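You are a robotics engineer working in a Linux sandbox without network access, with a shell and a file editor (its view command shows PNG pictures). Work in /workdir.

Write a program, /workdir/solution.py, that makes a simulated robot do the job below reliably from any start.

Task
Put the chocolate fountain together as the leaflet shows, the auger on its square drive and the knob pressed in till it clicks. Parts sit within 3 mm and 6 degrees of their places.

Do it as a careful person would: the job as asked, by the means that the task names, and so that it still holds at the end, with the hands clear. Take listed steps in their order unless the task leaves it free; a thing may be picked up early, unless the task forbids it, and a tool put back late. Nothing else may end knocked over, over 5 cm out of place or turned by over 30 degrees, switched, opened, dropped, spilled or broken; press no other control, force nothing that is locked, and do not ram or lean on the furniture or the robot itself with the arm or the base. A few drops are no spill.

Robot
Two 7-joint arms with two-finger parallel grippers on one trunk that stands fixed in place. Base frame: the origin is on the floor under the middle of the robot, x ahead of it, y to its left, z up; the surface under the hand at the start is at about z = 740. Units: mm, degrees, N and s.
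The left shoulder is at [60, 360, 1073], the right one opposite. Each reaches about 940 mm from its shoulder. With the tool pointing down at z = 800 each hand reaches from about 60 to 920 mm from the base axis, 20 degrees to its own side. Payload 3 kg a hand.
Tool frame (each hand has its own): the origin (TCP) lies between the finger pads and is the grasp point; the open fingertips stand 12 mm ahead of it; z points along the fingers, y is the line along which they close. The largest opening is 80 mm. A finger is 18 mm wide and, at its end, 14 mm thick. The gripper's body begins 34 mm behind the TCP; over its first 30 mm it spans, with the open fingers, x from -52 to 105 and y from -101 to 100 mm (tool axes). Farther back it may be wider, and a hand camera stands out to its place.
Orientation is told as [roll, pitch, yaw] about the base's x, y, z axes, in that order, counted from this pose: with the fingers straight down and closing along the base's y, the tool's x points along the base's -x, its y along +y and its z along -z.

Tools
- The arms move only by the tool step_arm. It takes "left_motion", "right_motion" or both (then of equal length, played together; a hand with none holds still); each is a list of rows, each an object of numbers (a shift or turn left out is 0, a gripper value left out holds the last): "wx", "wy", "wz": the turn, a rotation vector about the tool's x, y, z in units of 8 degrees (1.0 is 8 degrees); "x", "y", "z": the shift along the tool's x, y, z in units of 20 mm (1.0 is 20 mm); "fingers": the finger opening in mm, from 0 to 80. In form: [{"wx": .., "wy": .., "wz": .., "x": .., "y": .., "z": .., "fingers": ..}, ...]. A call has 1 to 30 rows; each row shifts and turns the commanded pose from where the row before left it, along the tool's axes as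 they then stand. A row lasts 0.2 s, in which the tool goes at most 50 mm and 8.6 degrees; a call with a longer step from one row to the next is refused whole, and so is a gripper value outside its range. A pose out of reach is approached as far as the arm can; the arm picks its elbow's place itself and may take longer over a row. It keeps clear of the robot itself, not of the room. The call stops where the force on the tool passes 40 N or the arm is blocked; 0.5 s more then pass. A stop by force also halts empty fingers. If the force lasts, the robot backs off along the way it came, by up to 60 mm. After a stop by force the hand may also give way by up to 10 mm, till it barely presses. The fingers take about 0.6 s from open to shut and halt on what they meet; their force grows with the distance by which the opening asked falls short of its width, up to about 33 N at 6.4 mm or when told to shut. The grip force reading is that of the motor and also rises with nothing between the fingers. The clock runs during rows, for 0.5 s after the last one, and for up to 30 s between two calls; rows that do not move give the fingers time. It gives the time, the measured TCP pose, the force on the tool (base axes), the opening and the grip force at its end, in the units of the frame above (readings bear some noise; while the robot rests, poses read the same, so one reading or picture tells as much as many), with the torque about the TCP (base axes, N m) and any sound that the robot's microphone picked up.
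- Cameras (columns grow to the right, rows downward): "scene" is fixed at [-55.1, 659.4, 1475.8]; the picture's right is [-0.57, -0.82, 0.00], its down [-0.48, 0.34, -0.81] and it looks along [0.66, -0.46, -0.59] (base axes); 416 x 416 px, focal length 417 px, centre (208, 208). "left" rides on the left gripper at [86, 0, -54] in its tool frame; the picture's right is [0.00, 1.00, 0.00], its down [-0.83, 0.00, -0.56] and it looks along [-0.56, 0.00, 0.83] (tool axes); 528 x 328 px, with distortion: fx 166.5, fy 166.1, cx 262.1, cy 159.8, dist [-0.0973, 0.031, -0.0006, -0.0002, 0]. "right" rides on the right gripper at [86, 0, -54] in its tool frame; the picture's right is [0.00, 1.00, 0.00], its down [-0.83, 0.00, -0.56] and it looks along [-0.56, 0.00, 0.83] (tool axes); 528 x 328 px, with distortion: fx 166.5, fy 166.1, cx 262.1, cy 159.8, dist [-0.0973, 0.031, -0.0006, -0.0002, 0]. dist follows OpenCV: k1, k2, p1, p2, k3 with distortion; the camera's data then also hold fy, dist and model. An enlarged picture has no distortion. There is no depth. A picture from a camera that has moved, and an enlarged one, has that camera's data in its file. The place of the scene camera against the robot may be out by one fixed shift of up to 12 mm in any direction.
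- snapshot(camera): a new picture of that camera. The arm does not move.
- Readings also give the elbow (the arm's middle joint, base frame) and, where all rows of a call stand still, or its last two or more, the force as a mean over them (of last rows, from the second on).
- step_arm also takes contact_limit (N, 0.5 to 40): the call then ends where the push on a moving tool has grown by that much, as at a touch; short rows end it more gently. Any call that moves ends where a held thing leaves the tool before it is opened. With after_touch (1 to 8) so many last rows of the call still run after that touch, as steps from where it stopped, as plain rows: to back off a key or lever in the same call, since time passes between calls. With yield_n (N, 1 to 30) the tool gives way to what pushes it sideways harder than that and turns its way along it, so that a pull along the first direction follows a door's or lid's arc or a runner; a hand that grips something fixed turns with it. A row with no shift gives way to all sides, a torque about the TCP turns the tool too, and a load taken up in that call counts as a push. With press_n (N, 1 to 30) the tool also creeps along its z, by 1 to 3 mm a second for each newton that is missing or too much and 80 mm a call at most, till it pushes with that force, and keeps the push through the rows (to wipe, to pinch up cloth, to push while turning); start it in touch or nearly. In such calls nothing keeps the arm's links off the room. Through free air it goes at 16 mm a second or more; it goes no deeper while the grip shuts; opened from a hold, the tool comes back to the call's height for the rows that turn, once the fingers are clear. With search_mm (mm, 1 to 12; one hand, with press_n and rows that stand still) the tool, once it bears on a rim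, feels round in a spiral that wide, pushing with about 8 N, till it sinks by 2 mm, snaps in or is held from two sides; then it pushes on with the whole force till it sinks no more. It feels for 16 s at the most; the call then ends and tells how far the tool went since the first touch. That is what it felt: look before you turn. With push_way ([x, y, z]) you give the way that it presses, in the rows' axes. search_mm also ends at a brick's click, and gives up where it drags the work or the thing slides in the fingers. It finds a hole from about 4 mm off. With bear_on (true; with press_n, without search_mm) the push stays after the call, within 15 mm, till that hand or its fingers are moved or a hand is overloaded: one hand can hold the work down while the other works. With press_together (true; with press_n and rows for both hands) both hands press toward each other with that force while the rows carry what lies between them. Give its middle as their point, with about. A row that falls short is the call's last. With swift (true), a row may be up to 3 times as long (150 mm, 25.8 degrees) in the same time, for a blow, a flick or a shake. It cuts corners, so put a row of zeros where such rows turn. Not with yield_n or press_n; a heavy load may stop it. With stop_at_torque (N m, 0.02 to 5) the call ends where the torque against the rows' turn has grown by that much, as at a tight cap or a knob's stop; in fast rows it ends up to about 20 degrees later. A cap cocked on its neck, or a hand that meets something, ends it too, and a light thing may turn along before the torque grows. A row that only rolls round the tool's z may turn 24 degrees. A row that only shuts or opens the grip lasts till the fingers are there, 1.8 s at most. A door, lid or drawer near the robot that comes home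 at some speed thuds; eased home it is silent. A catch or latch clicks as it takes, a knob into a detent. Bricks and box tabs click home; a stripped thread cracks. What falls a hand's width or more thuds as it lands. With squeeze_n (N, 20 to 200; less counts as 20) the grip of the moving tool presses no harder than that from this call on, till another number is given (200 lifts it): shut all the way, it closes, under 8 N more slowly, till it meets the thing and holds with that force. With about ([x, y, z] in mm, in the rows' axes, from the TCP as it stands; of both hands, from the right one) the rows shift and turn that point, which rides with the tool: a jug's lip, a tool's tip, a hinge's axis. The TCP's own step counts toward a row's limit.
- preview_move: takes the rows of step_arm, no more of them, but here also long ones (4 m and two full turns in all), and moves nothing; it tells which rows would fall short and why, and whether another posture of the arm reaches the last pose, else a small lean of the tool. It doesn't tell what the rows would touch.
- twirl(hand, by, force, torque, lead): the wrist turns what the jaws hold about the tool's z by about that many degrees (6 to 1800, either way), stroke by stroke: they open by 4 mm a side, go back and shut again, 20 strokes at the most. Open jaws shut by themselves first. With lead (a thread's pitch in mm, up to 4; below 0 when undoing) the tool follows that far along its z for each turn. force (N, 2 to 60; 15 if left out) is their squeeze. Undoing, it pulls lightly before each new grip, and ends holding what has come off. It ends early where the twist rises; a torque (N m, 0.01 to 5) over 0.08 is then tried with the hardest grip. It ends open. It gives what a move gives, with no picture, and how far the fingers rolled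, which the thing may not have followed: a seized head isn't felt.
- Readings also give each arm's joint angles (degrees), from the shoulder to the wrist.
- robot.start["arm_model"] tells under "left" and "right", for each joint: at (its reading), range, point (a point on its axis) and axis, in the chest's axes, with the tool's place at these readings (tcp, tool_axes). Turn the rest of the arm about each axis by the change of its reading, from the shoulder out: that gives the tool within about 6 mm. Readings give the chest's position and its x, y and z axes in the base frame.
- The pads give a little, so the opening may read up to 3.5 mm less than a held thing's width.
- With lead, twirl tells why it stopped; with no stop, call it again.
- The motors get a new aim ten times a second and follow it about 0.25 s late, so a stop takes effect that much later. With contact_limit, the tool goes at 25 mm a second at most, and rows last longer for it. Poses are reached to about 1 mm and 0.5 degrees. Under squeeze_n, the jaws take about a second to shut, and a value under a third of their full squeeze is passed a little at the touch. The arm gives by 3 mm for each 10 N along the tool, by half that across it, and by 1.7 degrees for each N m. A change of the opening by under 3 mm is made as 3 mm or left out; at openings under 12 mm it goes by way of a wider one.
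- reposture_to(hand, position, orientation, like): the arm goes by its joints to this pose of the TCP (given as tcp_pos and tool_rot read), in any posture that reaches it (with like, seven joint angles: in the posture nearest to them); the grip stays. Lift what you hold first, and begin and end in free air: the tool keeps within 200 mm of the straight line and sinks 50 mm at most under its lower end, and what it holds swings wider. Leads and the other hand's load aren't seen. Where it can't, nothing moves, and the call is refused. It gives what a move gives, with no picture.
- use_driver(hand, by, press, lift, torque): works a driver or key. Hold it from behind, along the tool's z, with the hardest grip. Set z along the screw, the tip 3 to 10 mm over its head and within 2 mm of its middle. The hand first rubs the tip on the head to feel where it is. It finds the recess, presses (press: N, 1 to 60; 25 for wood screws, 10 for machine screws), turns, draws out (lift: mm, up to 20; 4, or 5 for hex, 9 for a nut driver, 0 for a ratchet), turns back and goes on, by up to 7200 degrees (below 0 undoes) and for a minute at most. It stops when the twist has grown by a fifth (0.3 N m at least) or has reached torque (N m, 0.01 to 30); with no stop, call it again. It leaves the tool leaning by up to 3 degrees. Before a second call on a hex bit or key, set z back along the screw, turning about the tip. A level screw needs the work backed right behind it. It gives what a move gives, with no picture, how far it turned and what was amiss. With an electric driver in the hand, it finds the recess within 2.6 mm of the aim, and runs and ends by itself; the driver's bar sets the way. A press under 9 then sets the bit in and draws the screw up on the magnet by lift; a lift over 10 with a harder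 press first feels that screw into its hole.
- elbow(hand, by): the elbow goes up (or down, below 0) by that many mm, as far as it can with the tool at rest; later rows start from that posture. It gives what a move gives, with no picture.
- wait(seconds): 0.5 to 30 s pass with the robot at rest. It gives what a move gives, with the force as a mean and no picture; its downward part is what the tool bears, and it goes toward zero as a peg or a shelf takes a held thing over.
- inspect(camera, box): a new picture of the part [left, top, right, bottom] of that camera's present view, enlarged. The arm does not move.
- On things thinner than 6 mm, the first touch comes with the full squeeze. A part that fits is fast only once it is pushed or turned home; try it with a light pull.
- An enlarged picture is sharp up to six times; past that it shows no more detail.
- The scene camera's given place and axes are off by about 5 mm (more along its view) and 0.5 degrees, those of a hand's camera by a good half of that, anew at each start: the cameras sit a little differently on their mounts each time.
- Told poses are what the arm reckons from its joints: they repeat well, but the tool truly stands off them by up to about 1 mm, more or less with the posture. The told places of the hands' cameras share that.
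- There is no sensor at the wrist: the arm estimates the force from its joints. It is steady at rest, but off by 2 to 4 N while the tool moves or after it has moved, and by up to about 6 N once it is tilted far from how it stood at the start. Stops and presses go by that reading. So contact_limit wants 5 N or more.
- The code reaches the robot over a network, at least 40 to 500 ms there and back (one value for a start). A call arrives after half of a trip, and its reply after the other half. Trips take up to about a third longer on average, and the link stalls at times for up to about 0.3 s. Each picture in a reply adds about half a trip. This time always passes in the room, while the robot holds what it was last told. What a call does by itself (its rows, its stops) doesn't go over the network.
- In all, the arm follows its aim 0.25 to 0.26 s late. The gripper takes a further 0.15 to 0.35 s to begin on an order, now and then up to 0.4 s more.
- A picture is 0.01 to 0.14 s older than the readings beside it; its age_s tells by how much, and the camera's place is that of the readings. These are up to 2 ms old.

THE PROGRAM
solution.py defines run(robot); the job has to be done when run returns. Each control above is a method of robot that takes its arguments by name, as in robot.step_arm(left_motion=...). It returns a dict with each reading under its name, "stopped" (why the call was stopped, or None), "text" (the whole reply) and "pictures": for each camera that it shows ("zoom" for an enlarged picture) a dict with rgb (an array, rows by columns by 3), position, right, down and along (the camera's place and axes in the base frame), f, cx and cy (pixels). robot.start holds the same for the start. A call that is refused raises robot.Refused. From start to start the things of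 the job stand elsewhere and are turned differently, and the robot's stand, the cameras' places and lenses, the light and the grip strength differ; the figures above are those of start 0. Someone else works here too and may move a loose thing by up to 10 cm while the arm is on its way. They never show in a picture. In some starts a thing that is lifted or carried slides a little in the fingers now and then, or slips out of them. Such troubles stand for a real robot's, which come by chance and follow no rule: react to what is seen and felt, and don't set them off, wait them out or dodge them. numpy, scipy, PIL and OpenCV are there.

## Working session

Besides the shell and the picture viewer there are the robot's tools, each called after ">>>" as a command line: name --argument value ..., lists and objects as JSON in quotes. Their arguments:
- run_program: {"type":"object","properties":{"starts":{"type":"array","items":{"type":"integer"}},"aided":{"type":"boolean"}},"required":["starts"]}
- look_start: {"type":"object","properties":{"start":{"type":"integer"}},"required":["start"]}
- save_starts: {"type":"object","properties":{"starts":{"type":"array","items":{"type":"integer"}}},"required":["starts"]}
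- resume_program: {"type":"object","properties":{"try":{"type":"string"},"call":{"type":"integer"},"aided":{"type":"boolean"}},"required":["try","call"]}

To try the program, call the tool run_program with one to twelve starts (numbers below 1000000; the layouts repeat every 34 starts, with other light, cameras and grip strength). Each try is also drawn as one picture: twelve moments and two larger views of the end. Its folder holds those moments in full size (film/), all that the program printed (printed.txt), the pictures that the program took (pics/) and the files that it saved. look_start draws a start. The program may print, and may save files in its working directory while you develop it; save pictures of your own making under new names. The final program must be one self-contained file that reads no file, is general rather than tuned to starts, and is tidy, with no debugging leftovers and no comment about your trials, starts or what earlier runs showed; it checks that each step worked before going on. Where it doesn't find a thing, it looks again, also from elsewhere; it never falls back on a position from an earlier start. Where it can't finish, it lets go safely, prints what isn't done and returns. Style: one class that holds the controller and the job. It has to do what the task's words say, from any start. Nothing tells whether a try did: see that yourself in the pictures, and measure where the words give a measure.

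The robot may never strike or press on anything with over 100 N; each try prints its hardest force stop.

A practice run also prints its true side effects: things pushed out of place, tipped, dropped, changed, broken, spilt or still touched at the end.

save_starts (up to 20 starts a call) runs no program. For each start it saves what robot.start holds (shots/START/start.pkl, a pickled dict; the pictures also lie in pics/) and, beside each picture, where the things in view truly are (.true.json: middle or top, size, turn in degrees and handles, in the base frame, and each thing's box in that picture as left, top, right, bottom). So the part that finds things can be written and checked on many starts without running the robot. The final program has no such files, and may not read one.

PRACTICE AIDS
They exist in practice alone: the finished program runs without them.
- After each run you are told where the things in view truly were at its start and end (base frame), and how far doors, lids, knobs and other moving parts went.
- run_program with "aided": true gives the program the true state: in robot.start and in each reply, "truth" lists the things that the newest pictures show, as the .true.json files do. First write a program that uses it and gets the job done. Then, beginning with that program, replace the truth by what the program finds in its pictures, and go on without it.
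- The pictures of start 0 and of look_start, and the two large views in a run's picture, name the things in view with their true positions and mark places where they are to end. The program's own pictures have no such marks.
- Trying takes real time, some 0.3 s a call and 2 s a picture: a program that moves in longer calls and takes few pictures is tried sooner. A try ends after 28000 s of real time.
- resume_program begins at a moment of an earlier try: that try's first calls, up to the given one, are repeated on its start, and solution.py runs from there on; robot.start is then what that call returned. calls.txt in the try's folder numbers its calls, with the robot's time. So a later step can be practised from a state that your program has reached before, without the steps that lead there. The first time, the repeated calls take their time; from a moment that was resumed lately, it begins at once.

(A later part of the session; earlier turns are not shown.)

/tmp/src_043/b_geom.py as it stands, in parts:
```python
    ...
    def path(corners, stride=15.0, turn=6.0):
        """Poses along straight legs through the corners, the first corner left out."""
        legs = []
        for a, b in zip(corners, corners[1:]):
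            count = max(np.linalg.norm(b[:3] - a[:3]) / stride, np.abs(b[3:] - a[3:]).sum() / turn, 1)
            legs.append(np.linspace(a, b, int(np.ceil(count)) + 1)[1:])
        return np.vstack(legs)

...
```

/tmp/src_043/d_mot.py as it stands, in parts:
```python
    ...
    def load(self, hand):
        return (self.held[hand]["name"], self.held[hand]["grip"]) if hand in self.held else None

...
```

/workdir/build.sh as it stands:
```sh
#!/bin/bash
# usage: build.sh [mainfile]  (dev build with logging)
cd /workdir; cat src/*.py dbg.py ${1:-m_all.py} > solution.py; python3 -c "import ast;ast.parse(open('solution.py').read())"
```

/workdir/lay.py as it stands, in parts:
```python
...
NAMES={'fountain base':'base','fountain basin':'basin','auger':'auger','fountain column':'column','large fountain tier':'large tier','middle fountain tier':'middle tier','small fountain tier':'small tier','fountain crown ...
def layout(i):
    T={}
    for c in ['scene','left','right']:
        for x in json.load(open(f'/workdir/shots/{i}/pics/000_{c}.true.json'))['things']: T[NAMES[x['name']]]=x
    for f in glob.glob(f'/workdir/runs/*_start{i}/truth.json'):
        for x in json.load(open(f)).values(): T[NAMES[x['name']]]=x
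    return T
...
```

View /workdir/runs/046_start24/film.png

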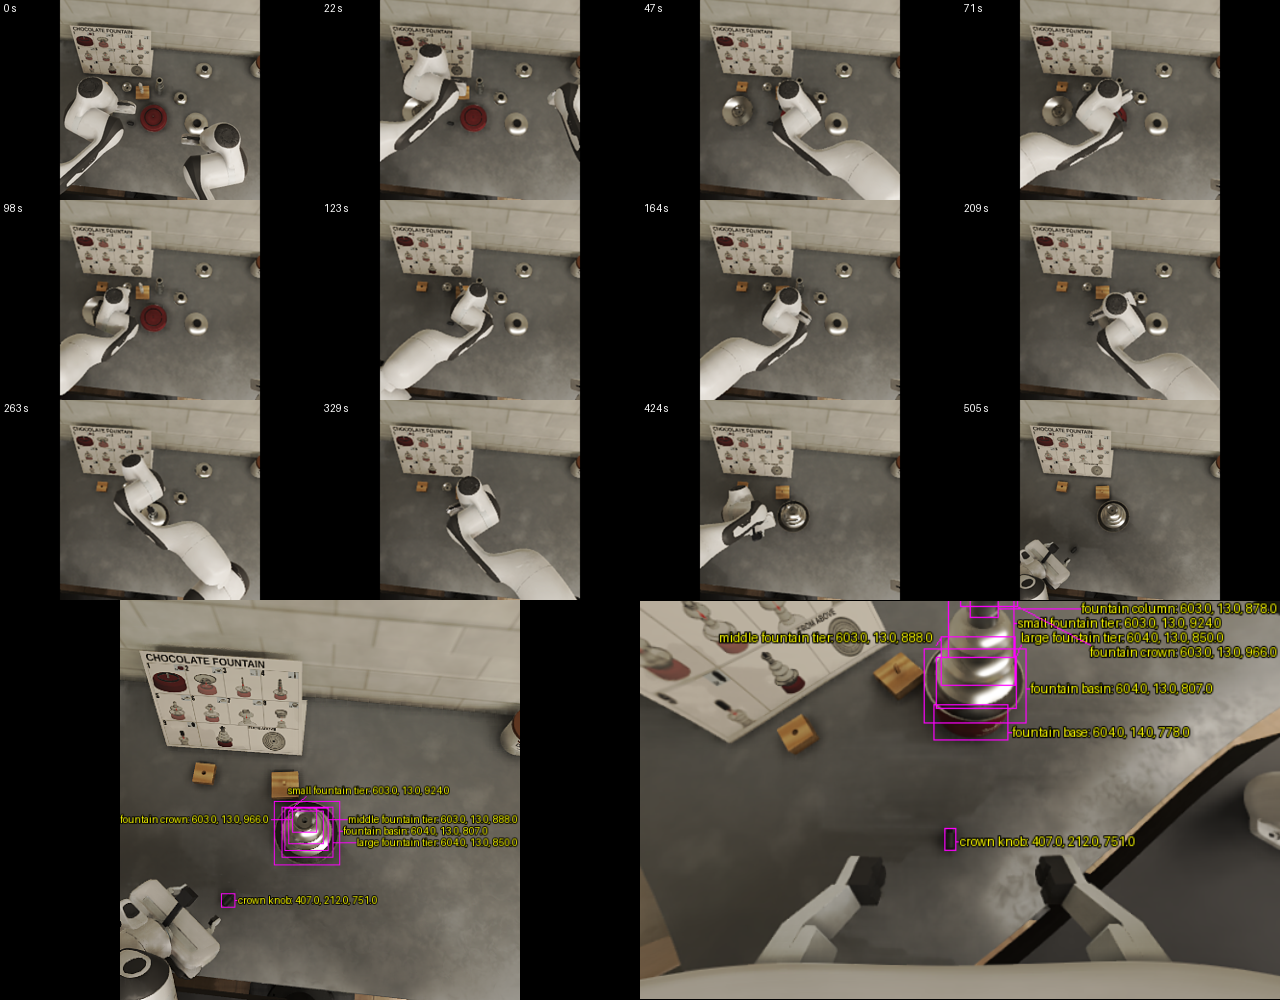

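View /workdir/runs/046_start28/film.png

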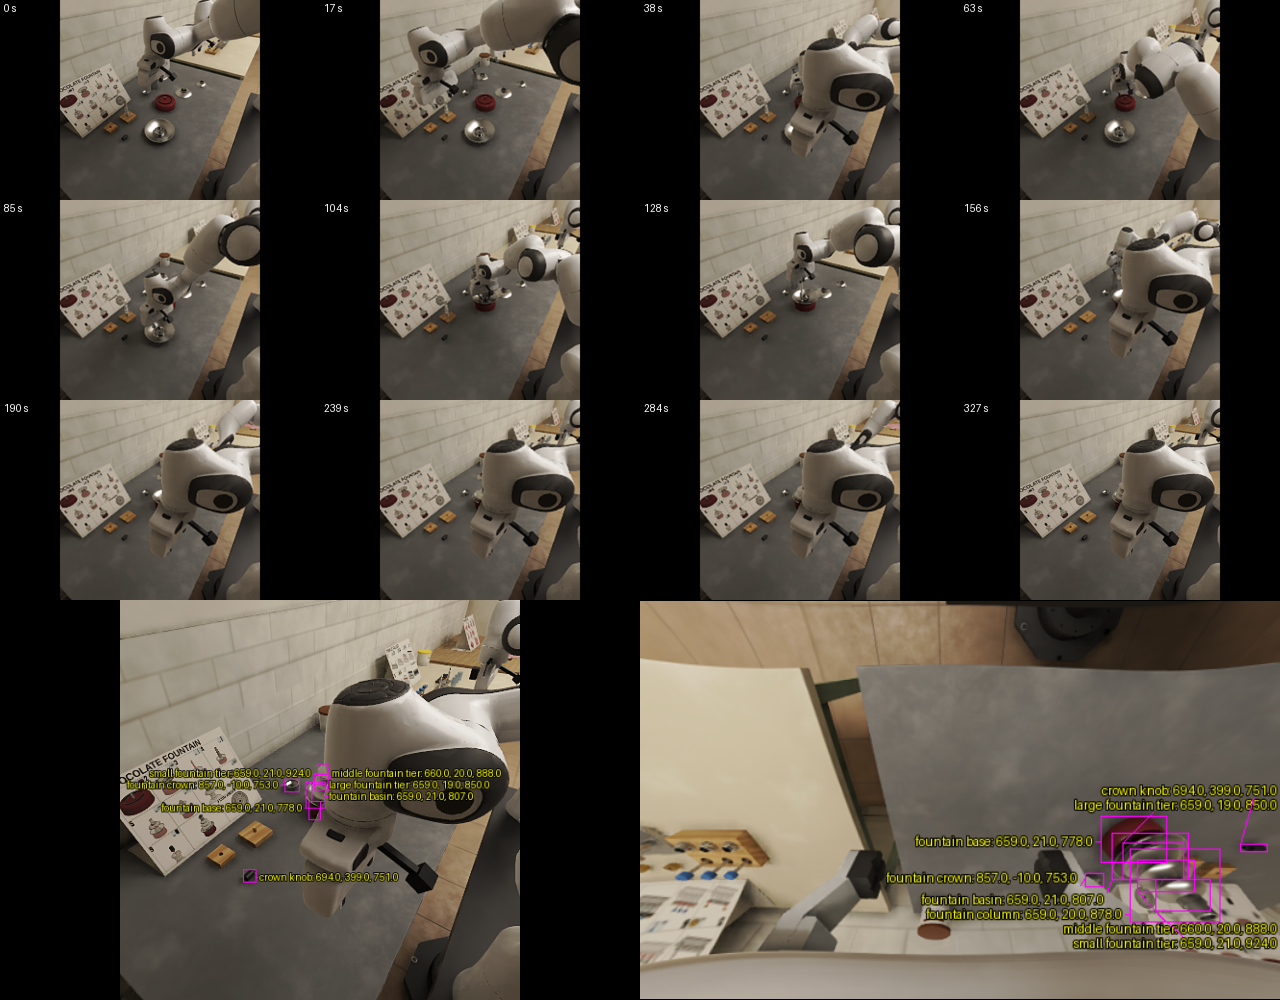

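View /workdir/runs/046_start31/film.png

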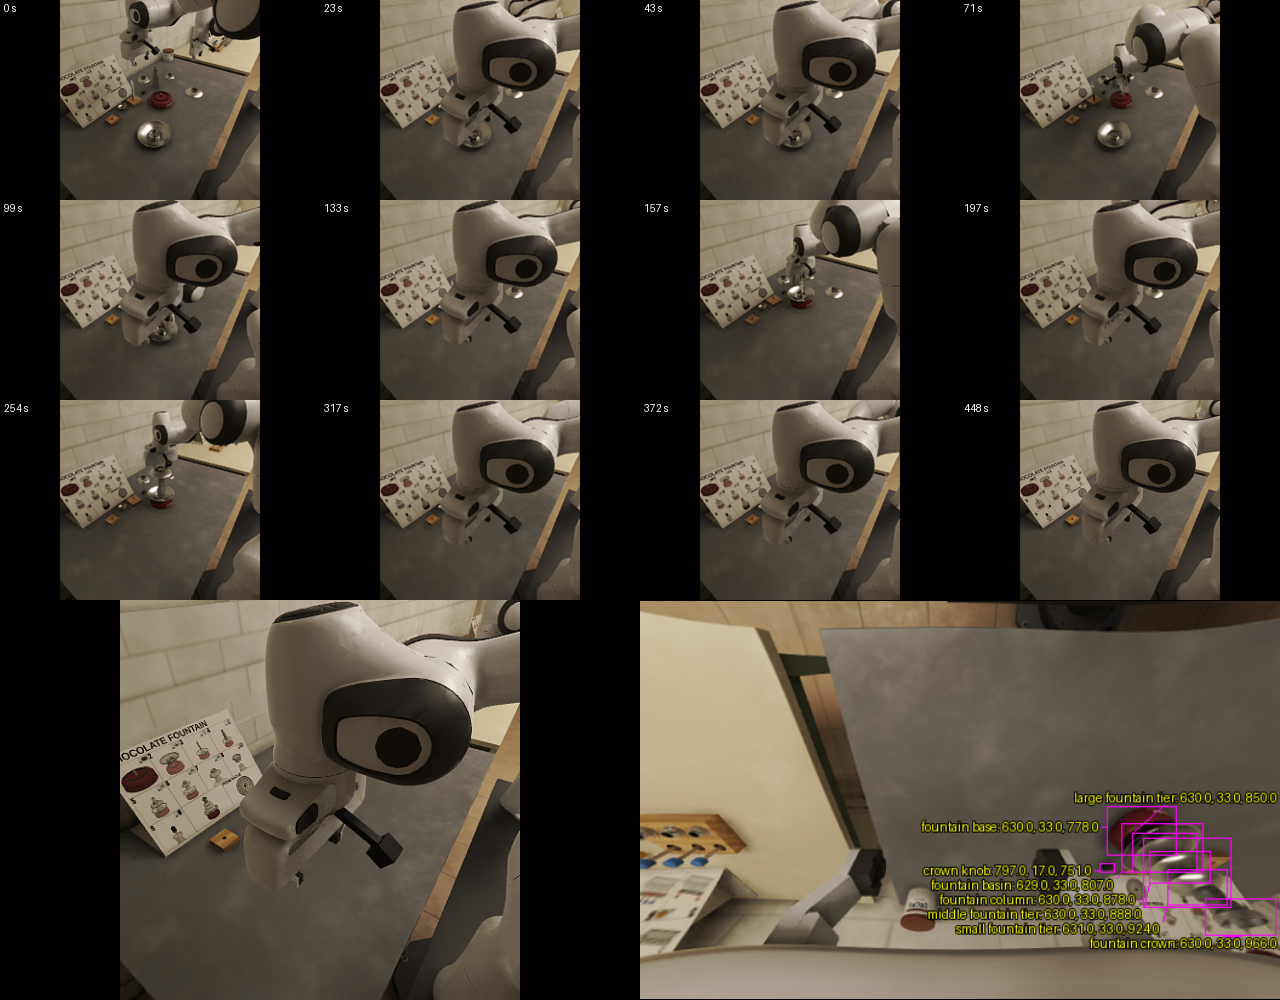

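View /workdir/runs/046_start32/film.png

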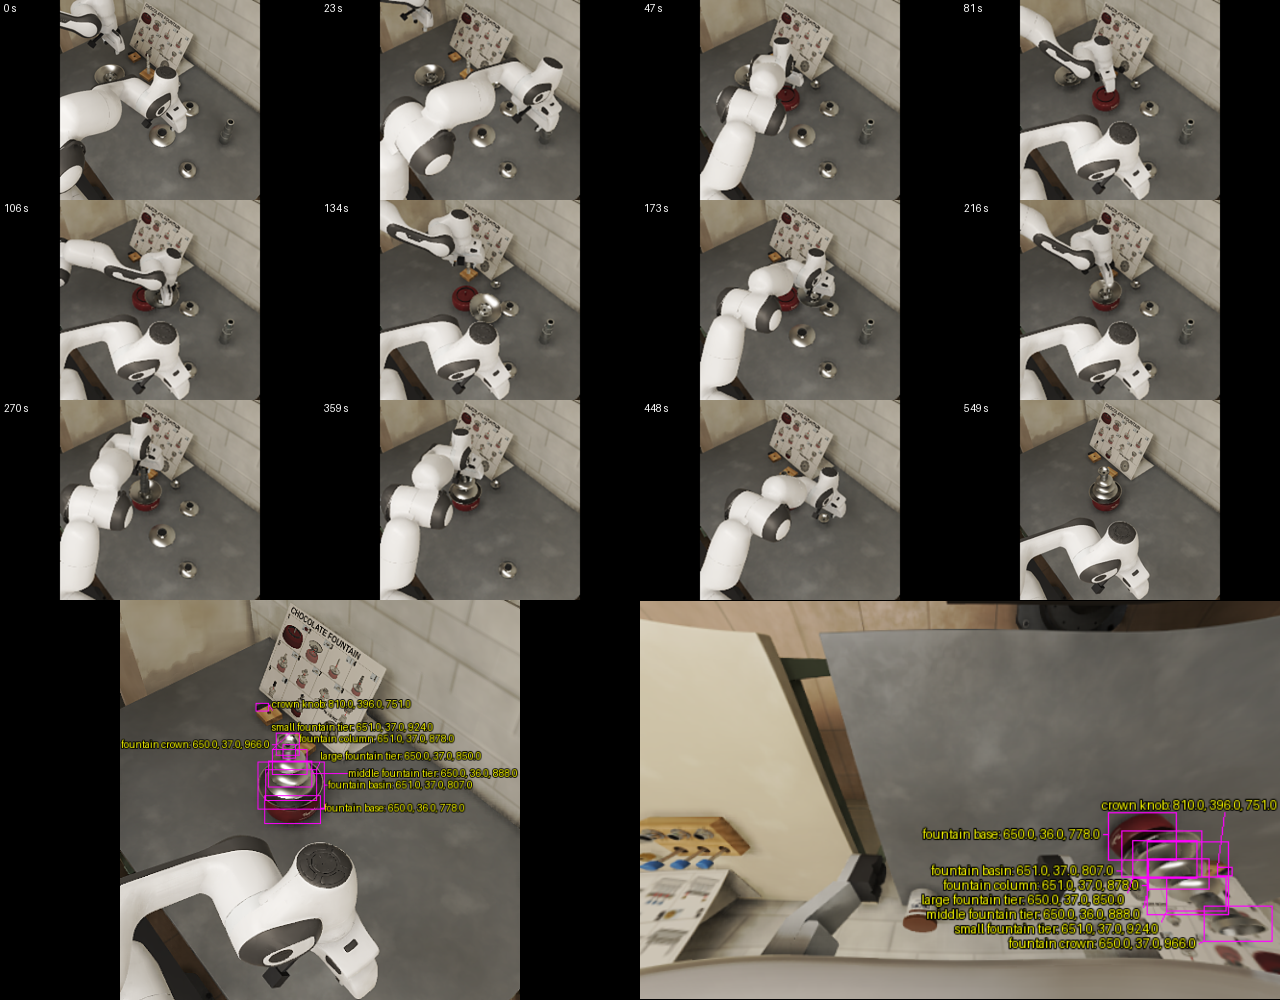

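```bash
cd /workdir && cp -r src /tmp/src_046 && cp solution.py /tmp/solution_046.py; cat dbg.py m_all.py; echo ------; cat mock.py; echo ------; cat t_plan.py; echo -----; cat t_why.py; echo ----; cat ed.py; cat sm.sh; nproc
```

```text
import pickle as _pk, time as _tm, json as _js, traceback as _tb
np.set_printoptions(suppress=True, linewidth=200, precision=1)
_TAKEN = set(); _LOG = []; _TRUTH = {}; _LINES = []
_NM = {'fountain base':'base','fountain basin':'basin','fountain column':'column','large fountain tier':'large tier','middle fountain tier':'middle tier','small fountain tier':'small tier','fountain crown':'crown','crown knob':'knob','chocolate drops tub':'tub'}
def _say(*a):
    _LINES.append(' '.join(str(x) for x in a))
    with open('log.txt', 'a') as f: f.write(_LINES[-1] + '\n')
_SLIP = {}
def _fake(s, kw):
    c = _SLIP.get('ctl'); h = 'left' if 'left_motion' in kw else 'right'
    if not c or h not in c.held or 'contact_limit' in kw: return False
    n, g = c.load(h); T = c.tool(h); rows = kw[h + '_motion']
    if n not in _SLIP or 'again' in _SLIP and lean(c.held[h]['rest']) > 20: return False
    for i, r in enumerate(rows):
        D = frame_at([20 * r.get(a, 0) for a in 'xyz']); D[:3, :3] = Rotation.from_rotvec([8 * r.get('w' + a, 0) for a in 'xyz'], degrees=True).as_matrix(); T = T @ D
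        m = middle_of(n, T @ g); d = np.linalg.norm((m - c.place['base'][:3, 3])[:2]); up = m[2] - middle_of(n, c.held[h]['rest'])[2]
        kind, v = _SLIP[n]
        if (d < v if kind == 'near' else up > v):
            r['fingers'] = min(80.0, c.held[h]['width'] + 14); kw[h + '_motion'] = rows[:i + 3]; del _SLIP[n]
            if _SLIP.get('again'): _SLIP[n] = _SLIP['again'].pop()
            _say(f'EMU {n} {kind} d{d:.0f} up{up:.0f}'); print(f'EMU {n} d{d:.0f} up{up:.0f}'); return True
    return False
def _elb(h, rep):
    c = _SLIP['c']; p = np.r_[rep[h+'_tcp_pos'], rep[h+'_tool_rot']]
    return np.round(rep[h+'_elbow'] - c.posture(h, p)[0][0, 0]).astype(int)
class _Spy:
    def __init__(s, r): s.r = r; s.start = r.start; s.Refused = r.Refused; s.n = 0; s.see(r.start); s.clock = 0
    def see(s, rep):
        for t in rep.get('truth') or []:
            n = _NM.get(t['name'], t['name']); o = _TRUTH.get(n); _TRUTH[n] = t
            if o and n not in _TAKEN and np.linalg.norm(np.subtract(o['centre'], t['centre'])) > 3:
                _say('MOVED', n, o['centre'], '->', t['centre'], 'last seen at call', o.get('n'), 'now', s.n); print('MOVED', n, 'call', s.n)
            t['n'] = s.n
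    def __getattr__(s, k):
        def call(**kw):
            s.n += 1; fake = k == 'step_arm' and _fake(s, kw)
            rep = getattr(s.r, k)(**kw)
            if fake: rep['stopped'] = 'emulated: the held thing left the tool'
            s.see(rep); s.clock = rep.get('clock', s.clock)
            if k in ('elbow', 'reposture_to'):
                h = kw['hand']; _say(f"   #{s.n} t{s.clock:.0f} {h[0]} n0", np.array(rep[h+'_tcp_pos']), np.array(rep[h+'_tool_rot']), k.upper(), 'J', np.round(rep[h+'_joint angles']).astype(int), 'dE', _elb(h, rep), rep['stopped'] or '', *[l for l in rep['text'].split('\n') if 'leant' in l])
            if k == 'step_arm':
                h = 'left' if 'left_motion' in kw else 'right'
                o = {a: b for a, b in kw.items() if 'motion' not in a}
                with open('replies.txt','a') as f: f.write(f'#{s.n} ' + str([x for x in rep if 'left' not in x and 'right' not in x]) + ' '.join(l for l in rep['text'].split('\n') if not l.startswith(('left_','right_','chest'))) [:600] + '\n')
                snd = [l for l in rep['text'].split('\n') if any(w in l.lower() for w in ('sound', 'click', 'thud', 'hear', 'felt', 'search', 'sank', 'leant', 'out of reach'))]
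                _say(f"   #{s.n} t{s.clock:.0f} {h[0]} n{len(kw[h+'_motion'])}", np.array(rep[h+'_tcp_pos']), np.array(rep[h+'_tool_rot']), 'F', np.array(rep[h+'_ft_force']), 'w', rep[h+'_grip_width'], 'J', np.round(rep[h+'_joint angles']).astype(int), 'dE', _elb(h, rep), o or '', ('STOP ' + rep['stopped'][:18] + rep['stopped'][30:75]) if rep['stopped'] else '', *snd)
            return rep
        return call
def _wrap(name):
    f = getattr(Fountain, name)
    def g(self, *a, **k):
        _say('>>', name, *[x for x in a if isinstance(x, str)])
        try: return f(self, *a, **k)
        except RuntimeError as e:
            if not getattr(e, 'said', 0): _say('!!', name, e); e.said = 1
            raise
    setattr(Fountain, name, g)
for _n in ('survey', 'calibrate', 'pick', 'put', 'set_down', 'press_knob', 'recover', 'check', 'park', 'fit'):
    if hasattr(Fountain, _n): _wrap(_n)
_seek = Fountain.seek
def _seek2(self, name, v, frames, reach, freedom, **k):
    t = _tm.process_time()
    F, q = _seek(self, name, v, frames, reach, freedom, **k)
    tr = _TRUTH.get(name); ex = ''
    m = middle_of(name, F) if name in SHAPES else F[:3, 3]
    if tr: ex = f"truth d{m - np.array(tr['centre'])} yaw {tr.get('yaw')} tilt {tr.get('tilt')}"
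    _say(f"  #{self.robot.n} seek {name} {v['hand'][0]} q{q:.2f}", F[:3, 3], f"lean {lean(F):.1f} yaw {heading(-F[:3,2]) if lean(F)>45 else heading(F[:3,0]):.1f} d", F[:3, 3] - frames[len(frames)//2][:3, 3], ex, f"{_tm.process_time()-t:.1f}s")
    _LOG.append(dict(n=self.robot.n, name=name, view={a: b for a, b in v.items() if a not in ('rgb', 'tone', 'slope')}, frames=frames, reach=reach, freedom=freedom, k=k, F=F, q=q, place=dict(self.place), held={a: dict(b) for a, b in self.held.items()}, truth=tr))
    return F, q
Fountain.seek = _seek2
_lower = Fountain.lower
def _lower2(self, hand, slide):
    ok = _lower(self, hand, slide); _say('LOW', self.held[hand]['name'], 'slide %.0f height %.1f' % (slide, self.height(hand)), ok); return ok
Fountain.lower = _lower2
_pick = Fountain.pick
def _pick2(self, p):
    _say('PLAN', p['name'], p['hand'], p['pose'], 'merit %.0f gap %.0f' % (p['merit'], self.room(p['hand'], p['pose'], p['opening'], skip=[p['name']], floor=20)[0]), p['width'])
    _TAKEN.add(p['name']); return _pick(self, p)
Fountain.pick = _pick2
def _dump(c):
    _pk.dump(dict(log=_LOG, state={k: v for k, v in c.__dict__.items() if k in ('trim', 'place', 'stack', 'calibrated', 'turned', 'held', 'lost')}, truth=_TRUTH), open('log.pkl', 'wb'))
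def run(robot):
    c = _SLIP['c'] = Fountain(_Spy(robot))
    try: _main(c)
    except Exception:
        _say(_tb.format_exc()); print(_tb.format_exc()[-130:])
    finally: _dump(c)
    print('clock', round(c.robot.clock), 'calls', c.robot.n, 'cpu', round(_tm.process_time()), 'stack', len(c.stack), 'click', c.clicked)
_att = Fountain.attempt
def _att2(self, step, *a, times):
    def s(*a):
        try: step(*a)
        except RuntimeError: raise
        except Exception: _say('BUG', _tb.format_exc()); print('BUG', _tb.format_exc()[-200:]); raise
    return _att(self, s, *a, times=times)
Fountain.attempt = _att2
def _main(c):
    c.build()
------
# logic-only mock of robot + world (perfect vision), for offline flow tests
from t_plan import *
import traceback
class Refused(Exception): pass
class Mock:
    Refused=Refused
    def __init__(s,i,seed=None,verbose=False):
        s.w=setup(i); s.w.lost=set(); s.W=s.w.place; s.rng=np.random.default_rng(seed); s.verbose=verbose
        if 'knob stand' not in s.W: s.W['knob stand']=resting('knob stand',middle_of('knob',s.W['knob'])+[-10,110,0],0)
        for n,p in (('column',[800,-330]),('middle tier',[860,-200]),('small tier',[640,-460]),('crown',[640,480]),('large tier',[470,-250])):
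            if n not in s.W: s.W[n]=resting(n,p,0)
        s.start=s.w.robot.start; s.r=dict(s.start); s.held={}; s.n=0; s.worst=(99,''); s.click=False; s.rows=0
        s.move_at=s.rng.choice(list(STEPS)+['base']) if seed is not None else None
        s.slip=s.rng.choice(list(STEPS)) if seed is not None else None
        s.events=[]; s.trigger=s.rng.uniform(120,260)
        if seed is not None and seed>=100: s.slip=['auger','column'][seed%2] if seed<200 else 'crown'
    def tool(s,h): return tool_frame(np.r_[s.r[h+'_tcp_pos'],s.r[h+'_tool_rot']])
    def on_axis(s,F): return np.linalg.norm((F-s.W['base'])[:2,3])<6
    def over(s,n,F):
        if s.on_axis(F) and lean(F)<10: return F[2,3]-TABLE-STEPS[n]['seat']
        if n=='auger' and lean(F)<10 and np.linalg.norm((F-s.W['auger stand'])[:2,3])<4: return F[2,3]-TABLE-22
        return Fountain.skin(n,F)[:,2].min()-TABLE
    def release(s,h,slip=False):
        n,g=s.held.pop(h); F=s.tool(h)@g
        if slip and n in LYING:
            for _ in range(500):
                G=spun(resting(n,middle_of(n,F)+np.r_[s.rng.uniform(-90,90,2),0],s.rng.uniform(0,360),s.rng.choice(tilts_of(n)[n!='knob':])),s.rng.uniform(0,360)); P=Fountain.skin(n,G)
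                if all(s.w.distance(o,f,P,'hull').min()>3 for o,f in s.W.items()): break
            s.W[n]=G
        elif s.on_axis(F): s.W[n]=frame_at([*s.W['base'][:2,3],TABLE+STEPS[n]['seat']],heading(F[:3,0])); s.w.stack.append(n)
        else: s.w.keep(n,F)
    def disturb(s,h):
        n=s.move_at
        if n is None or n not in s.W or n in s.w.stack[1:] or not s.c.calibrated>=set(SIDE): return
        n=s.w.pile(n)[0]
        if np.linalg.norm(s.tool(h)[:3,3]-s.W[n][:3,3])<s.trigger:
            for _ in range(200):
                d=np.r_[s.rng.uniform(-70,70,2),0]; P=Fountain.skin(n,shifted(s.W[n],d)); mine=s.w.stack if n=='base' else s.w.pile('auger') if n in s.w.pile('auger') else [n]
                if np.linalg.norm(d)>40 and all(s.w.distance(o,f,P,'hull').min()>5 for o,f in s.W.items() if o not in mine):
                    for o in mine:
                        if o in s.W: s.W[o]=shifted(s.W[o],d)
                    s.events.append(f'moved {n}'); break
            s.move_at=None
    def step_arm(s,contact_limit=None,**k):
        h='left' if 'left_motion' in k else 'right'; rows=k[h+'_motion']; s.n+=1; s.rows+=len(rows); assert 0<len(rows)<=30
        stopped=None; text=''; s.r=dict(s.r); poses=[]
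        for row in rows:
            d=np.array([row.get(a,0) for a in 'xyz'])*20; w=np.array([row.get('w'+a,0) for a in 'xyz'])*8
            assert np.linalg.norm(d)<=50 and np.linalg.norm(w)<=8.6,(d,w)
            D=np.eye(4); D[:3,3]=d; D[:3,:3]=Rotation.from_rotvec(w,degrees=True).as_matrix(); T=s.tool(h)@D
            if h in s.held:
                n,g=s.held[h]; F=T@g; low=-s.over(n,F)
                if low>0.01 and contact_limit: T=shifted(T,low*UP); stopped='touch'
                if n==s.slip and -low>30 and not s.on_axis(F): s.slip=None; s.release(h,True); s.events.append('slip %s %.0f'%(n,lean(s.W[n]))); s.r[h+'_grip_width']=3; stopped='the held thing left the tool'
            elif 'knob' in s.w.stack and s.r[h+'_grip_width']<5 and s.on_axis(T@frame_at([0,0,12])) is not None and T[2,3]<1008 and not s.click: s.click=True; text='heard: snap'
            s.r[h+'_tcp_pos']=T[:3,3]; s.r[h+'_tool_rot']=Rotation.from_matrix((T@DOWN)[:3,:3]).as_euler('xyz',degrees=True)
            p=np.r_[T[:3,3],s.r[h+'_tool_rot']]; p[5]=s.c.yaw[h]+wrap(p[5]-s.c.yaw[h]); poses.append(p)
            if 'fingers' in row:
                f=row['fingers']; assert 0<=f<=80
                if h in s.held and f>s.r[h+'_grip_width']: s.release(h)
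                elif f==0:
                    for n in STEPS:
                        if n in s.W and n not in s.w.stack:
                            q=local(T,Fountain.skin(n,s.W[n])); q=q[(abs(q[:,0])<12)&(abs(q[:,2]-3)<12)&(abs(q[:,1])<s.r[h+'_grip_width']/2)]
                            if len(q)>1: f=(40 if upset(s.W[n]) else STEPS[n]['width'])-1; s.held[h]=(n,np.linalg.inv(T)@s.W.pop(n)); break
                s.r[h+'_grip_width']=f
            if stopped: break
        if not contact_limit and len(rows)>4:
            o=OTHER[h]; g=s.w.room(h,poses,s.r[h+'_grip_width'],s.held.get(h),floor=10,far=s.c.pose(o)); 
            if g.min()<s.worst[0] and np.ptp(np.array(poses)[:,:2],axis=0).max()>20: s.worst=(round(float(g.min()),1),s.n)
        s.disturb(h)
        s.r.update(stopped=stopped,text=text); s.r[h+'_elbow']=[0,0,2000]
        if s.verbose: print(s.n,h[0],len(rows),poses[-1].round(),round(s.r[h+'_grip_width']),stopped or '')
        return s.r
class Sim(Fountain):
    def true(s,name):
        m=s.robot
        if name=='drive': return m.W['base']
        for h,(n,g) in m.held.items():
            if n==name: return m.tool(h)@g
        return m.W.get(name)
    def wide_view(s,hand): return s.lens_at(hand,s.pose(hand))
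    def spot_leaflet(s,view): s.place['leaflet']=s.robot.W['leaflet']; s.leaflet_match=1
    def sweep(s,name,view,level,tilt):
        F=s.true(name)
        if F is None or abs(lean(F)-tilt)>20 or abs(F[2,3]-TABLE-level)>35: return []
        return [shifted(resting(name,middle_of(name,F),yaw_of(F) if lies(F) else 0,tilt),level*UP)]
    def genuine(s,*a): return True
    def darkness(s,*a): return 1
    def close_view(s,hand,points,margin): return dict(s.wide_view(hand),told=s.wide_view(hand)['frame'])
    def seek(s,name,view,frames,reach,freedom,**k):
        F=s.true(name)
        if F is None or (lies(F),upset(F))!=(lies(frames[0]),upset(frames[0])) and not k.get('stiffness') or min(np.linalg.norm(middle_of(name,F)-middle_of(name,f)) for f in frames)>1.5*reach+3: return frames[0],0
        old=s.place,s.lost; s.place,s.lost=dict(s.robot.W),set(); n=len(s.edges(name,F,view)[0]); s.place,s.lost=old
        if name not in('auger','knob','drive','auger stand','knob stand') and not lies(F):
            F=F@frame_at([0,0,0],heading((np.linalg.inv(F)@frames[0])[:3,0]))
        return F,min(1,n/40)
def go(a,verbose=False):
    import io,contextlib
    i,seed=a; m=Mock(i,seed,verbose); c=Sim(m); m.c=c; t=time.time(); o=io.StringIO()
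    with contextlib.redirect_stdout(sys.stdout if verbose else o):
        try: c.build()
        except Exception: print(traceback.format_exc()[-400:])
    out=[l.replace('Trouble: ','') for l in o.getvalue().splitlines() if 'put together' not in l]
    return f"{i}/{seed} {'OK ' if len(m.w.stack)==9 and m.click else 'FAIL'} calls {m.n} rows {m.rows} gap {m.worst} {time.time()-t:.0f}s {m.events or ''} {'; '.join(dict.fromkeys(out))[:420]}"
if __name__=='__main__':
    from multiprocessing import Pool
    if sys.argv[1]=='v': print(go((int(sys.argv[2]),int(sys.argv[3]) if len(sys.argv)>3 else None),True))
    else:
        for r in Pool(2).imap(go,eval(sys.argv[1])): print(r,flush=True)
------
from off import *
import sys
def setup(i):
    c=ctl(i); T=layout(i); c.turned['base']=T['base']['yaw']
    if 'auger stand' not in T: T['auger stand']=T['auger']
    for n,t in T.items():
        if n=='auger': continue
        ce=np.array(t['centre'],float)
        if n=='leaflet': c.place[n]=frame_at([ce[0]-96,ce[1],TABLE])
        else: c.keep(n,resting(n,ce,t['yaw'],90*(n=='knob')))
    c.place['auger']=c.on_stand(0)
    if 'leaflet' not in c.place: c.place['leaflet']=frame_at([855,T.get('knob stand',{'centre':[0,360]})['centre'][1]-60,TABLE])
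    c.lost=set()
    return c
if __name__=='__main__':
  for i in range(25):
    c=setup(i); out=[]; t=time.time()
    for n in STEPS:
        if n not in c.place: out.append(n+' ?'); c.stack.append(n); c.restack(c.place['base'][:3,3]); continue
        p=c.plan(n)
        out.append(f"{n[:3]} {p['hand'][0]}{p['pose'][4]:.0f}/{p['pose'][5]:.0f} m{p['merit']:.0f}" if p else n[:3]+' NONE')
        c.stack.append(n); c.restack(c.place['base'][:3,3])
    print(i,' | '.join(out),'%.0fs'%(time.time()-t))
-----
from t_plan import *
def why(i,name):
    c=setup(i)
    for n in STEPS:
        if n==name: break
        c.stack.append(n)
    c.restack(c.place['base'][:2,3])
    for h in SIDE:
        out=[]
        for p in PITCHES:
            best=None
            for tool,w,_ in c.grips(name,p,True):
                pose=c.pose_for(h,tool); P=[moved(pose,z*UP) for z in (0,25,65)]
                g=c.room(h,P,min(w+18,80),skip=[name],floor=20).min(); sl=c.posture(h,P)[2].min()
                if best is None or g>best[0]: best=(g,sl,pose[5])
            out.append(f"{p}: g{best[0]:.0f} s{best[1]:.0f} y{best[2]:.0f}")
        print(i,name,h,' | '.join(out))
why(16,'crown'); why(24,'middle tier')
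----
def sub(p,a,b,n=1):
    p='/workdir/src/'+p+'.py' if '.' not in p else p
    s=open(p).read(); assert s.count(a)>=1,(p,a); open(p,'w').write(s.replace(a,b) if n==0 else s.replace(a,b,n))
def between(p,a,b,new):
    p='/workdir/src/'+p+'.py' if '.' not in p else p
    s=open(p).read(); i=s.index(a); j=s.index(b,i) if b else len(s); open(p,'w').write(s[:i]+new+s[j:])
#!/bin/bash
# sm.sh NNN : short summary of each try of a run
for d in /workdir/runs/$1_start*; do echo "== $(basename $d) $(tail -1 $d/printed.txt)"; grep -E '^(!!|MOVED|PLAN)|search_mm|heard|Error' $d/log.txt | sed -E 's/^PLAN ([a-z]{3})[a-z ]*(left|right) \[ *([-0-9.]+) +([-0-9.]+) +[-0-9.]+ +([-0-9.]+) +([-0-9.]+) +([-0-9.]+) *\] merit ([-0-9]+) gap ([-0-9]+).*/\1:\2 p\6 g\9;/; s/left/L/; s/right/R/' | cut -c1-150 | awk '/;$/{printf "%s ",$0; next}{print ""; print $0}' | grep -v '^$'; done
2
```

>>> save_starts --starts '[25,26,27,28,29,30,31,32,33]'

```text
shots/25: start.pkl, pics/000_scene.true.json, pics/000_right.true.json, pics/000_left.true.json
shots/26: start.pkl, pics/000_scene.true.json, pics/000_right.true.json, pics/000_left.true.json
shots/27: start.pkl, pics/000_scene.true.json, pics/000_right.true.json, pics/000_left.true.json
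shots/28: start.pkl, pics/000_scene.true.json, pics/000_right.true.json, pics/000_left.true.json
shots/29: start.pkl, pics/000_scene.true.json, pics/000_right.true.json, pics/000_left.true.json
shots/30: start.pkl, pics/000_scene.true.json, pics/000_right.true.json, pics/000_left.true.json
shots/31: start.pkl, pics/000_scene.true.json, pics/000_right.true.json, pics/000_left.true.json
shots/32: start.pkl, pics/000_scene.true.json, pics/000_right.true.json, pics/000_left.true.json
shots/33: start.pkl, pics/000_scene.true.json, pics/000_right.true.json, pics/000_left.true.json
```

```bash
cd /workdir && tail -75 runs/046_start24/calls.txt | awk '{printf "%s:%s:%s ", $1,$2,$4}'; echo; ls runs/046_start24/pics | tail -30 | tr '\n' ' '; cat layouts.txt | head -5; cat lay.py
```

```text
234:407.8:step_arm 235:409.4:step_arm 236:409.6:inspect 237:412.9:step_arm 238:414.6:step_arm 239:416.6:step_arm 240:423.8:step_arm 241:426.5:step_arm 242:427.8:step_arm 243:430.8:step_arm 244:432.3:step_arm 245:433.9:step_arm 246:436.5:step_arm 247:440.1:step_arm 248:441.2:elbow 249:444.9:step_arm 250:448.6:step_arm 251:449.8:elbow 252:450.0:inspect 253:453.8:step_arm 254:453.9:snapshot 255:454.3:inspect 256:455.0:inspect 257:456.1:inspect 258:457.9:step_arm 259:459.3:step_arm 260:459.5:snapshot 261:459.8:inspect 262:460.9:inspect 263:461.4:inspect 264:463.3:step_arm 265:464.7:step_arm 266:464.9:snapshot 267:465.2:inspect 268:465.8:inspect 269:466.6:inspect 270:468.6:step_arm 271:469.9:step_arm 272:470.1:snapshot 273:470.4:inspect 274:471.0:inspect 275:473.1:step_arm 276:474.4:step_arm 277:474.5:snapshot 278:474.9:inspect 279:475.9:inspect 280:476.4:inspect 281:478.4:step_arm 282:479.8:step_arm 283:480.0:snapshot 284:480.4:inspect 285:481.3:inspect 286:481.9:inspect 287:483.8:step_arm 288:485.2:step_arm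 289:485.4:snapshot 290:485.7:inspect 291:486.2:inspect 292:487.1:inspect 293:489.1:step_arm 294:490.4:step_arm 295:490.6:snapshot 296:490.9:inspect 297:492.0:inspect 298:492.7:inspect 299:494.7:step_arm 300:496.1:step_arm 301:496.2:snapshot 302:496.6:inspect 303:497.5:inspect 304:498.0:inspect 305:499.9:step_arm 306:501.6:step_arm 307:503.2:step_arm 308:504.8:step_arm 
327_zoom.json 327_zoom.png 328_zoom.json 328_zoom.png 329_zoom.json 329_zoom.png 332_right.json 332_right.png 333_zoom.json 333_zoom.png 334_zoom.json 334_zoom.png 335_zoom.json 335_zoom.png 338_right.json 338_right.png 339_zoom.json 339_zoom.png 340_zoom.json 340_zoom.png 341_zoom.json 341_zoom.png 344_right.json 344_right.png 345_zoom.json 345_zoom.png 346_zoom.json 346_zoom.png 347_zoom.json 347_zoom.png 0 [481.3, 261.9, 1045.4] [608.0, -146.9, 1024.7] [-0.1, 0.0, 1072.9] [ -55.1  659.4 1475.8]
     fountain base [611.0, 76.0, 778.0] [156.0, 156.0, 77.0] -92.0 0 [740.0, 817.0]
     fountain basin [594.0, 356.0, 757.0] [176.0, 176.0, 34.0] 166.0 0 [740.0, 774.0]
     auger [789.0, 203.0, 837.0] [20.0, 20.0, 150.0] -83.0 0 [762.0, 912.0]
     fountain column [779.0, -116.0, 824.0] [51.0, 51.0, 168.0] -67.0 0 [740.0, 908.0]
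import json,numpy as np,glob
NAMES={'fountain base':'base','fountain basin':'basin','auger':'auger','fountain column':'column','large fountain tier':'large tier','middle fountain tier':'middle tier','small fountain tier':'small tier','fountain crown':'crown','crown knob':'knob','auger stand':'auger stand','knob stand':'knob stand','leaflet':'leaflet','chocolate drops tub':'tub'}
def layout(i):
    T={}
    for c in ['scene','left','right']:
        for x in json.load(open(f'/workdir/shots/{i}/pics/000_{c}.true.json'))['things']: T[NAMES[x['name']]]=x
    for f in glob.glob(f'/workdir/runs/*_start{i}/truth.json'):
        for x in json.load(open(f)).values(): T[NAMES[x['name']]]=x
    return T
if __name__=='__main__':
    for i in range(25):
        T=layout(i)
        print(i,' '.join(f"{k[:2]+k[-2:]}({v['centre'][0]:.0f},{v['centre'][1]:.0f})" for k,v in T.items() if k in('column','middle tier','small tier','crown','knob stand','auger','leaflet','tub')))
    print(layout(9)['tub'])
```

```bash
cd /workdir && cat off.py; python3 - <<'E'
import json,glob
for f in sorted(glob.glob('/workdir/runs/046_start24/pics/*.json')):
    n=int(f.split('/')[-1][:3])
    if n>=240 and 'true' not in f:
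        j=json.load(open(f)); print(f.split('/')[-1],[round(v) for v in j['position']],[round(v,2) for v in j['along']])
E
python3 - <<'E'
import sys; sys.path.insert(0,'/workdir')
from lay import *
for i in range(34):
    T=layout(i); print(i,len(T),[n for n in NAMES.values() if n not in T])
E
```

```text
import numpy as np,cv2,json,glob,pickle,types,time,os
np.set_printoptions(suppress=True,linewidth=170,precision=2)
src=''.join(open(f).read() for f in sorted(glob.glob('/workdir/src/*.py')))
exec(compile(src,'src','exec'))
from lay import layout
def loadpic(f):
    p=json.load(open(f[:-4]+'.json')); p={k:(np.array(v,float) if isinstance(v,list) else v) for k,v in p.items()}
    p['rgb']=cv2.imread(f)[:,:,::-1].copy(); return p
def ctl(i=0):
    return Fountain(types.SimpleNamespace(start=pickle.load(open(f'/workdir/shots/{i}/start.pkl','rb'))))
def mkview(c,f,hand,opening=80):
    v=c.develop(hand,loadpic(f)); v['tool']=v['told']@np.linalg.inv(c.mount[hand]); v['opening']=opening; return v
def overlay(c,name,frame,v,scale=2,gain=1):
    im=cv2.resize(np.clip(v['rgb'][:,:,::-1]*float(gain),0,255).astype(np.uint8),None,fx=scale,fy=scale,interpolation=cv2.INTER_CUBIC)
    for u in (c.edges(name,frame,v)[1]+.5)*scale-.5: cv2.circle(im,(int(round(u[0])),int(round(u[1]))),1,(0,255,0),-1)
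    return im
242_zoom.json [529, -31, 1042] [0.48, 0.28, -0.83]
246_zoom.json [730, 268, 884] [0.28, -0.49, -0.83]
249_zoom.json [730, 268, 849] [0.28, -0.49, -0.83]
253_zoom.json [730, 268, 858] [0.28, -0.48, -0.83]
257_zoom.json [563, 64, 1064] [0.48, -0.28, -0.83]
259_zoom.json [529, 56, 1062] [0.49, -0.28, -0.83]
269_zoom.json [528, 57, 1077] [0.48, -0.28, -0.83]
273_zoom.json [560, 117, 919] [-0.02, -0.13, -0.99]
276_zoom.json [560, 118, 884] [-0.02, -0.13, -0.99]
294_zoom.json [406, 196, 922] [0.15, -0.11, -0.98]
296_right.json [405, 196, 1120] [0.15, -0.11, -0.98]
297_zoom.json [405, 196, 1119] [0.15, -0.12, -0.98]
298_zoom.json [405, 196, 1119] [0.15, -0.11, -0.98]
299_zoom.json [405, 196, 1119] [0.15, -0.11, -0.98]
302_right.json [405, 196, 1120] [0.15, -0.11, -0.98]
303_zoom.json [405, 196, 1120] [0.15, -0.11, -0.98]
304_zoom.json [405, 196, 1120] [0.15, -0.11, -0.98]
305_zoom.json [405, 196, 1120] [0.15, -0.11, -0.98]
308_right.json [405, 196, 1120] [0.15, -0.11, -0.98]
309_zoom.json [405, 196, 1120] [0.15, -0.11, -0.98]
310_zoom.json [405, 196, 1120] [0.15, -0.11, -0.98]
311_zoom.json [405, 196, 1120] [0.15, -0.11, -0.98]
314_right.json [405, 196, 1120] [0.15, -0.11, -0.98]
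315_zoom.json [405, 196, 1120] [0.15, -0.11, -0.98]
316_zoom.json [405, 196, 1120] [0.15, -0.11, -0.98]
320_right.json [405, 196, 1120] [0.15, -0.11, -0.98]
321_zoom.json [405, 196, 1120] [0.15, -0.11, -0.98]
322_zoom.json [405, 196, 1120] [0.15, -0.11, -0.98]
323_zoom.json [405, 196, 1120] [0.15, -0.11, -0.98]
326_right.json [405, 196, 1120] [0.15, -0.11, -0.98]
327_zoom.json [405, 196, 1120] [0.15, -0.11, -0.98]
328_zoom.json [405, 196, 1120] [0.15, -0.11, -0.98]
329_zoom.json [405, 196, 1120] [0.15, -0.11, -0.98]
332_right.json [405, 196, 1120] [0.15, -0.11, -0.98]
333_zoom.json [405, 196, 1120] [0.15, -0.11, -0.98]
334_zoom.json [405, 196, 1120] [0.15, -0.11, -0.98]
335_zoom.json [405, 196, 1120] [0.15, -0.11, -0.98]
338_right.json [405, 196, 1120] [0.15, -0.11, -0.98]
339_zoom.json [405, 196, 1120] [0.15, -0.11, -0.98]
340_zoom.json [405, 196, 1120] [0.15, -0.11, -0.98]
341_zoom.json [405, 196, 1120] [0.15, -0.11, -0.98]
344_right.json [405, 196, 1120] [0.15, -0.11, -0.98]
345_zoom.json [405, 196, 1120] [0.15, -0.11, -0.98]
346_zoom.json [405, 196, 1120] [0.15, -0.11, -0.98]
347_zoom.json [405, 196, 1120] [0.15, -0.11, -0.98]
0 11 ['leaflet', 'tub']
1 12 ['tub']
2 12 ['tub']
3 12 ['tub']
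4 12 ['tub']
5 12 ['tub']
6 12 ['tub']
7 12 ['tub']
8 12 ['tub']
9 13 []
10 12 ['tub']
11 13 []
12 13 []
13 12 ['tub']
14 10 ['knob stand', 'leaflet', 'tub']
15 11 ['leaflet', 'tub']
16 11 ['leaflet', 'tub']
17 10 ['auger stand', 'leaflet', 'tub']
18 12 ['tub']
19 11 ['leaflet', 'tub']
20 12 ['tub']
21 11 ['leaflet', 'tub']
22 12 ['tub']
23 9 ['auger stand', 'knob stand', 'leaflet', 'tub']
24 11 ['leaflet', 'tub']
25 12 ['tub']
26 11 ['leaflet', 'tub']
27 12 ['tub']
28 11 ['leaflet', 'tub']
29 12 ['tub']
30 10 ['knob stand', 'leaflet', 'tub']
31 12 ['tub']
32 11 ['leaflet', 'tub']
33 11 ['leaflet', 'tub']
```

```bash
cd /workdir && ./build.sh && cp solution.py /tmp/dev_046.py && wc -l solution.py
```

```text
1688 solution.py
```

```bash
cd /workdir && python3 - <<'E'
import cv2,numpy as np
d='runs/046_start24/pics/'
ims=[cv2.resize(cv2.imread(d+f+'.png'),(528,328)) for f in ['276_zoom','294_zoom','296_right','297_zoom','298_zoom','299_zoom']]
cv2.imwrite('/tmp/m.png',np.vstack([np.hstack(ims[:3]),np.hstack(ims[3:])]))
E
```

```text
(no output)
```

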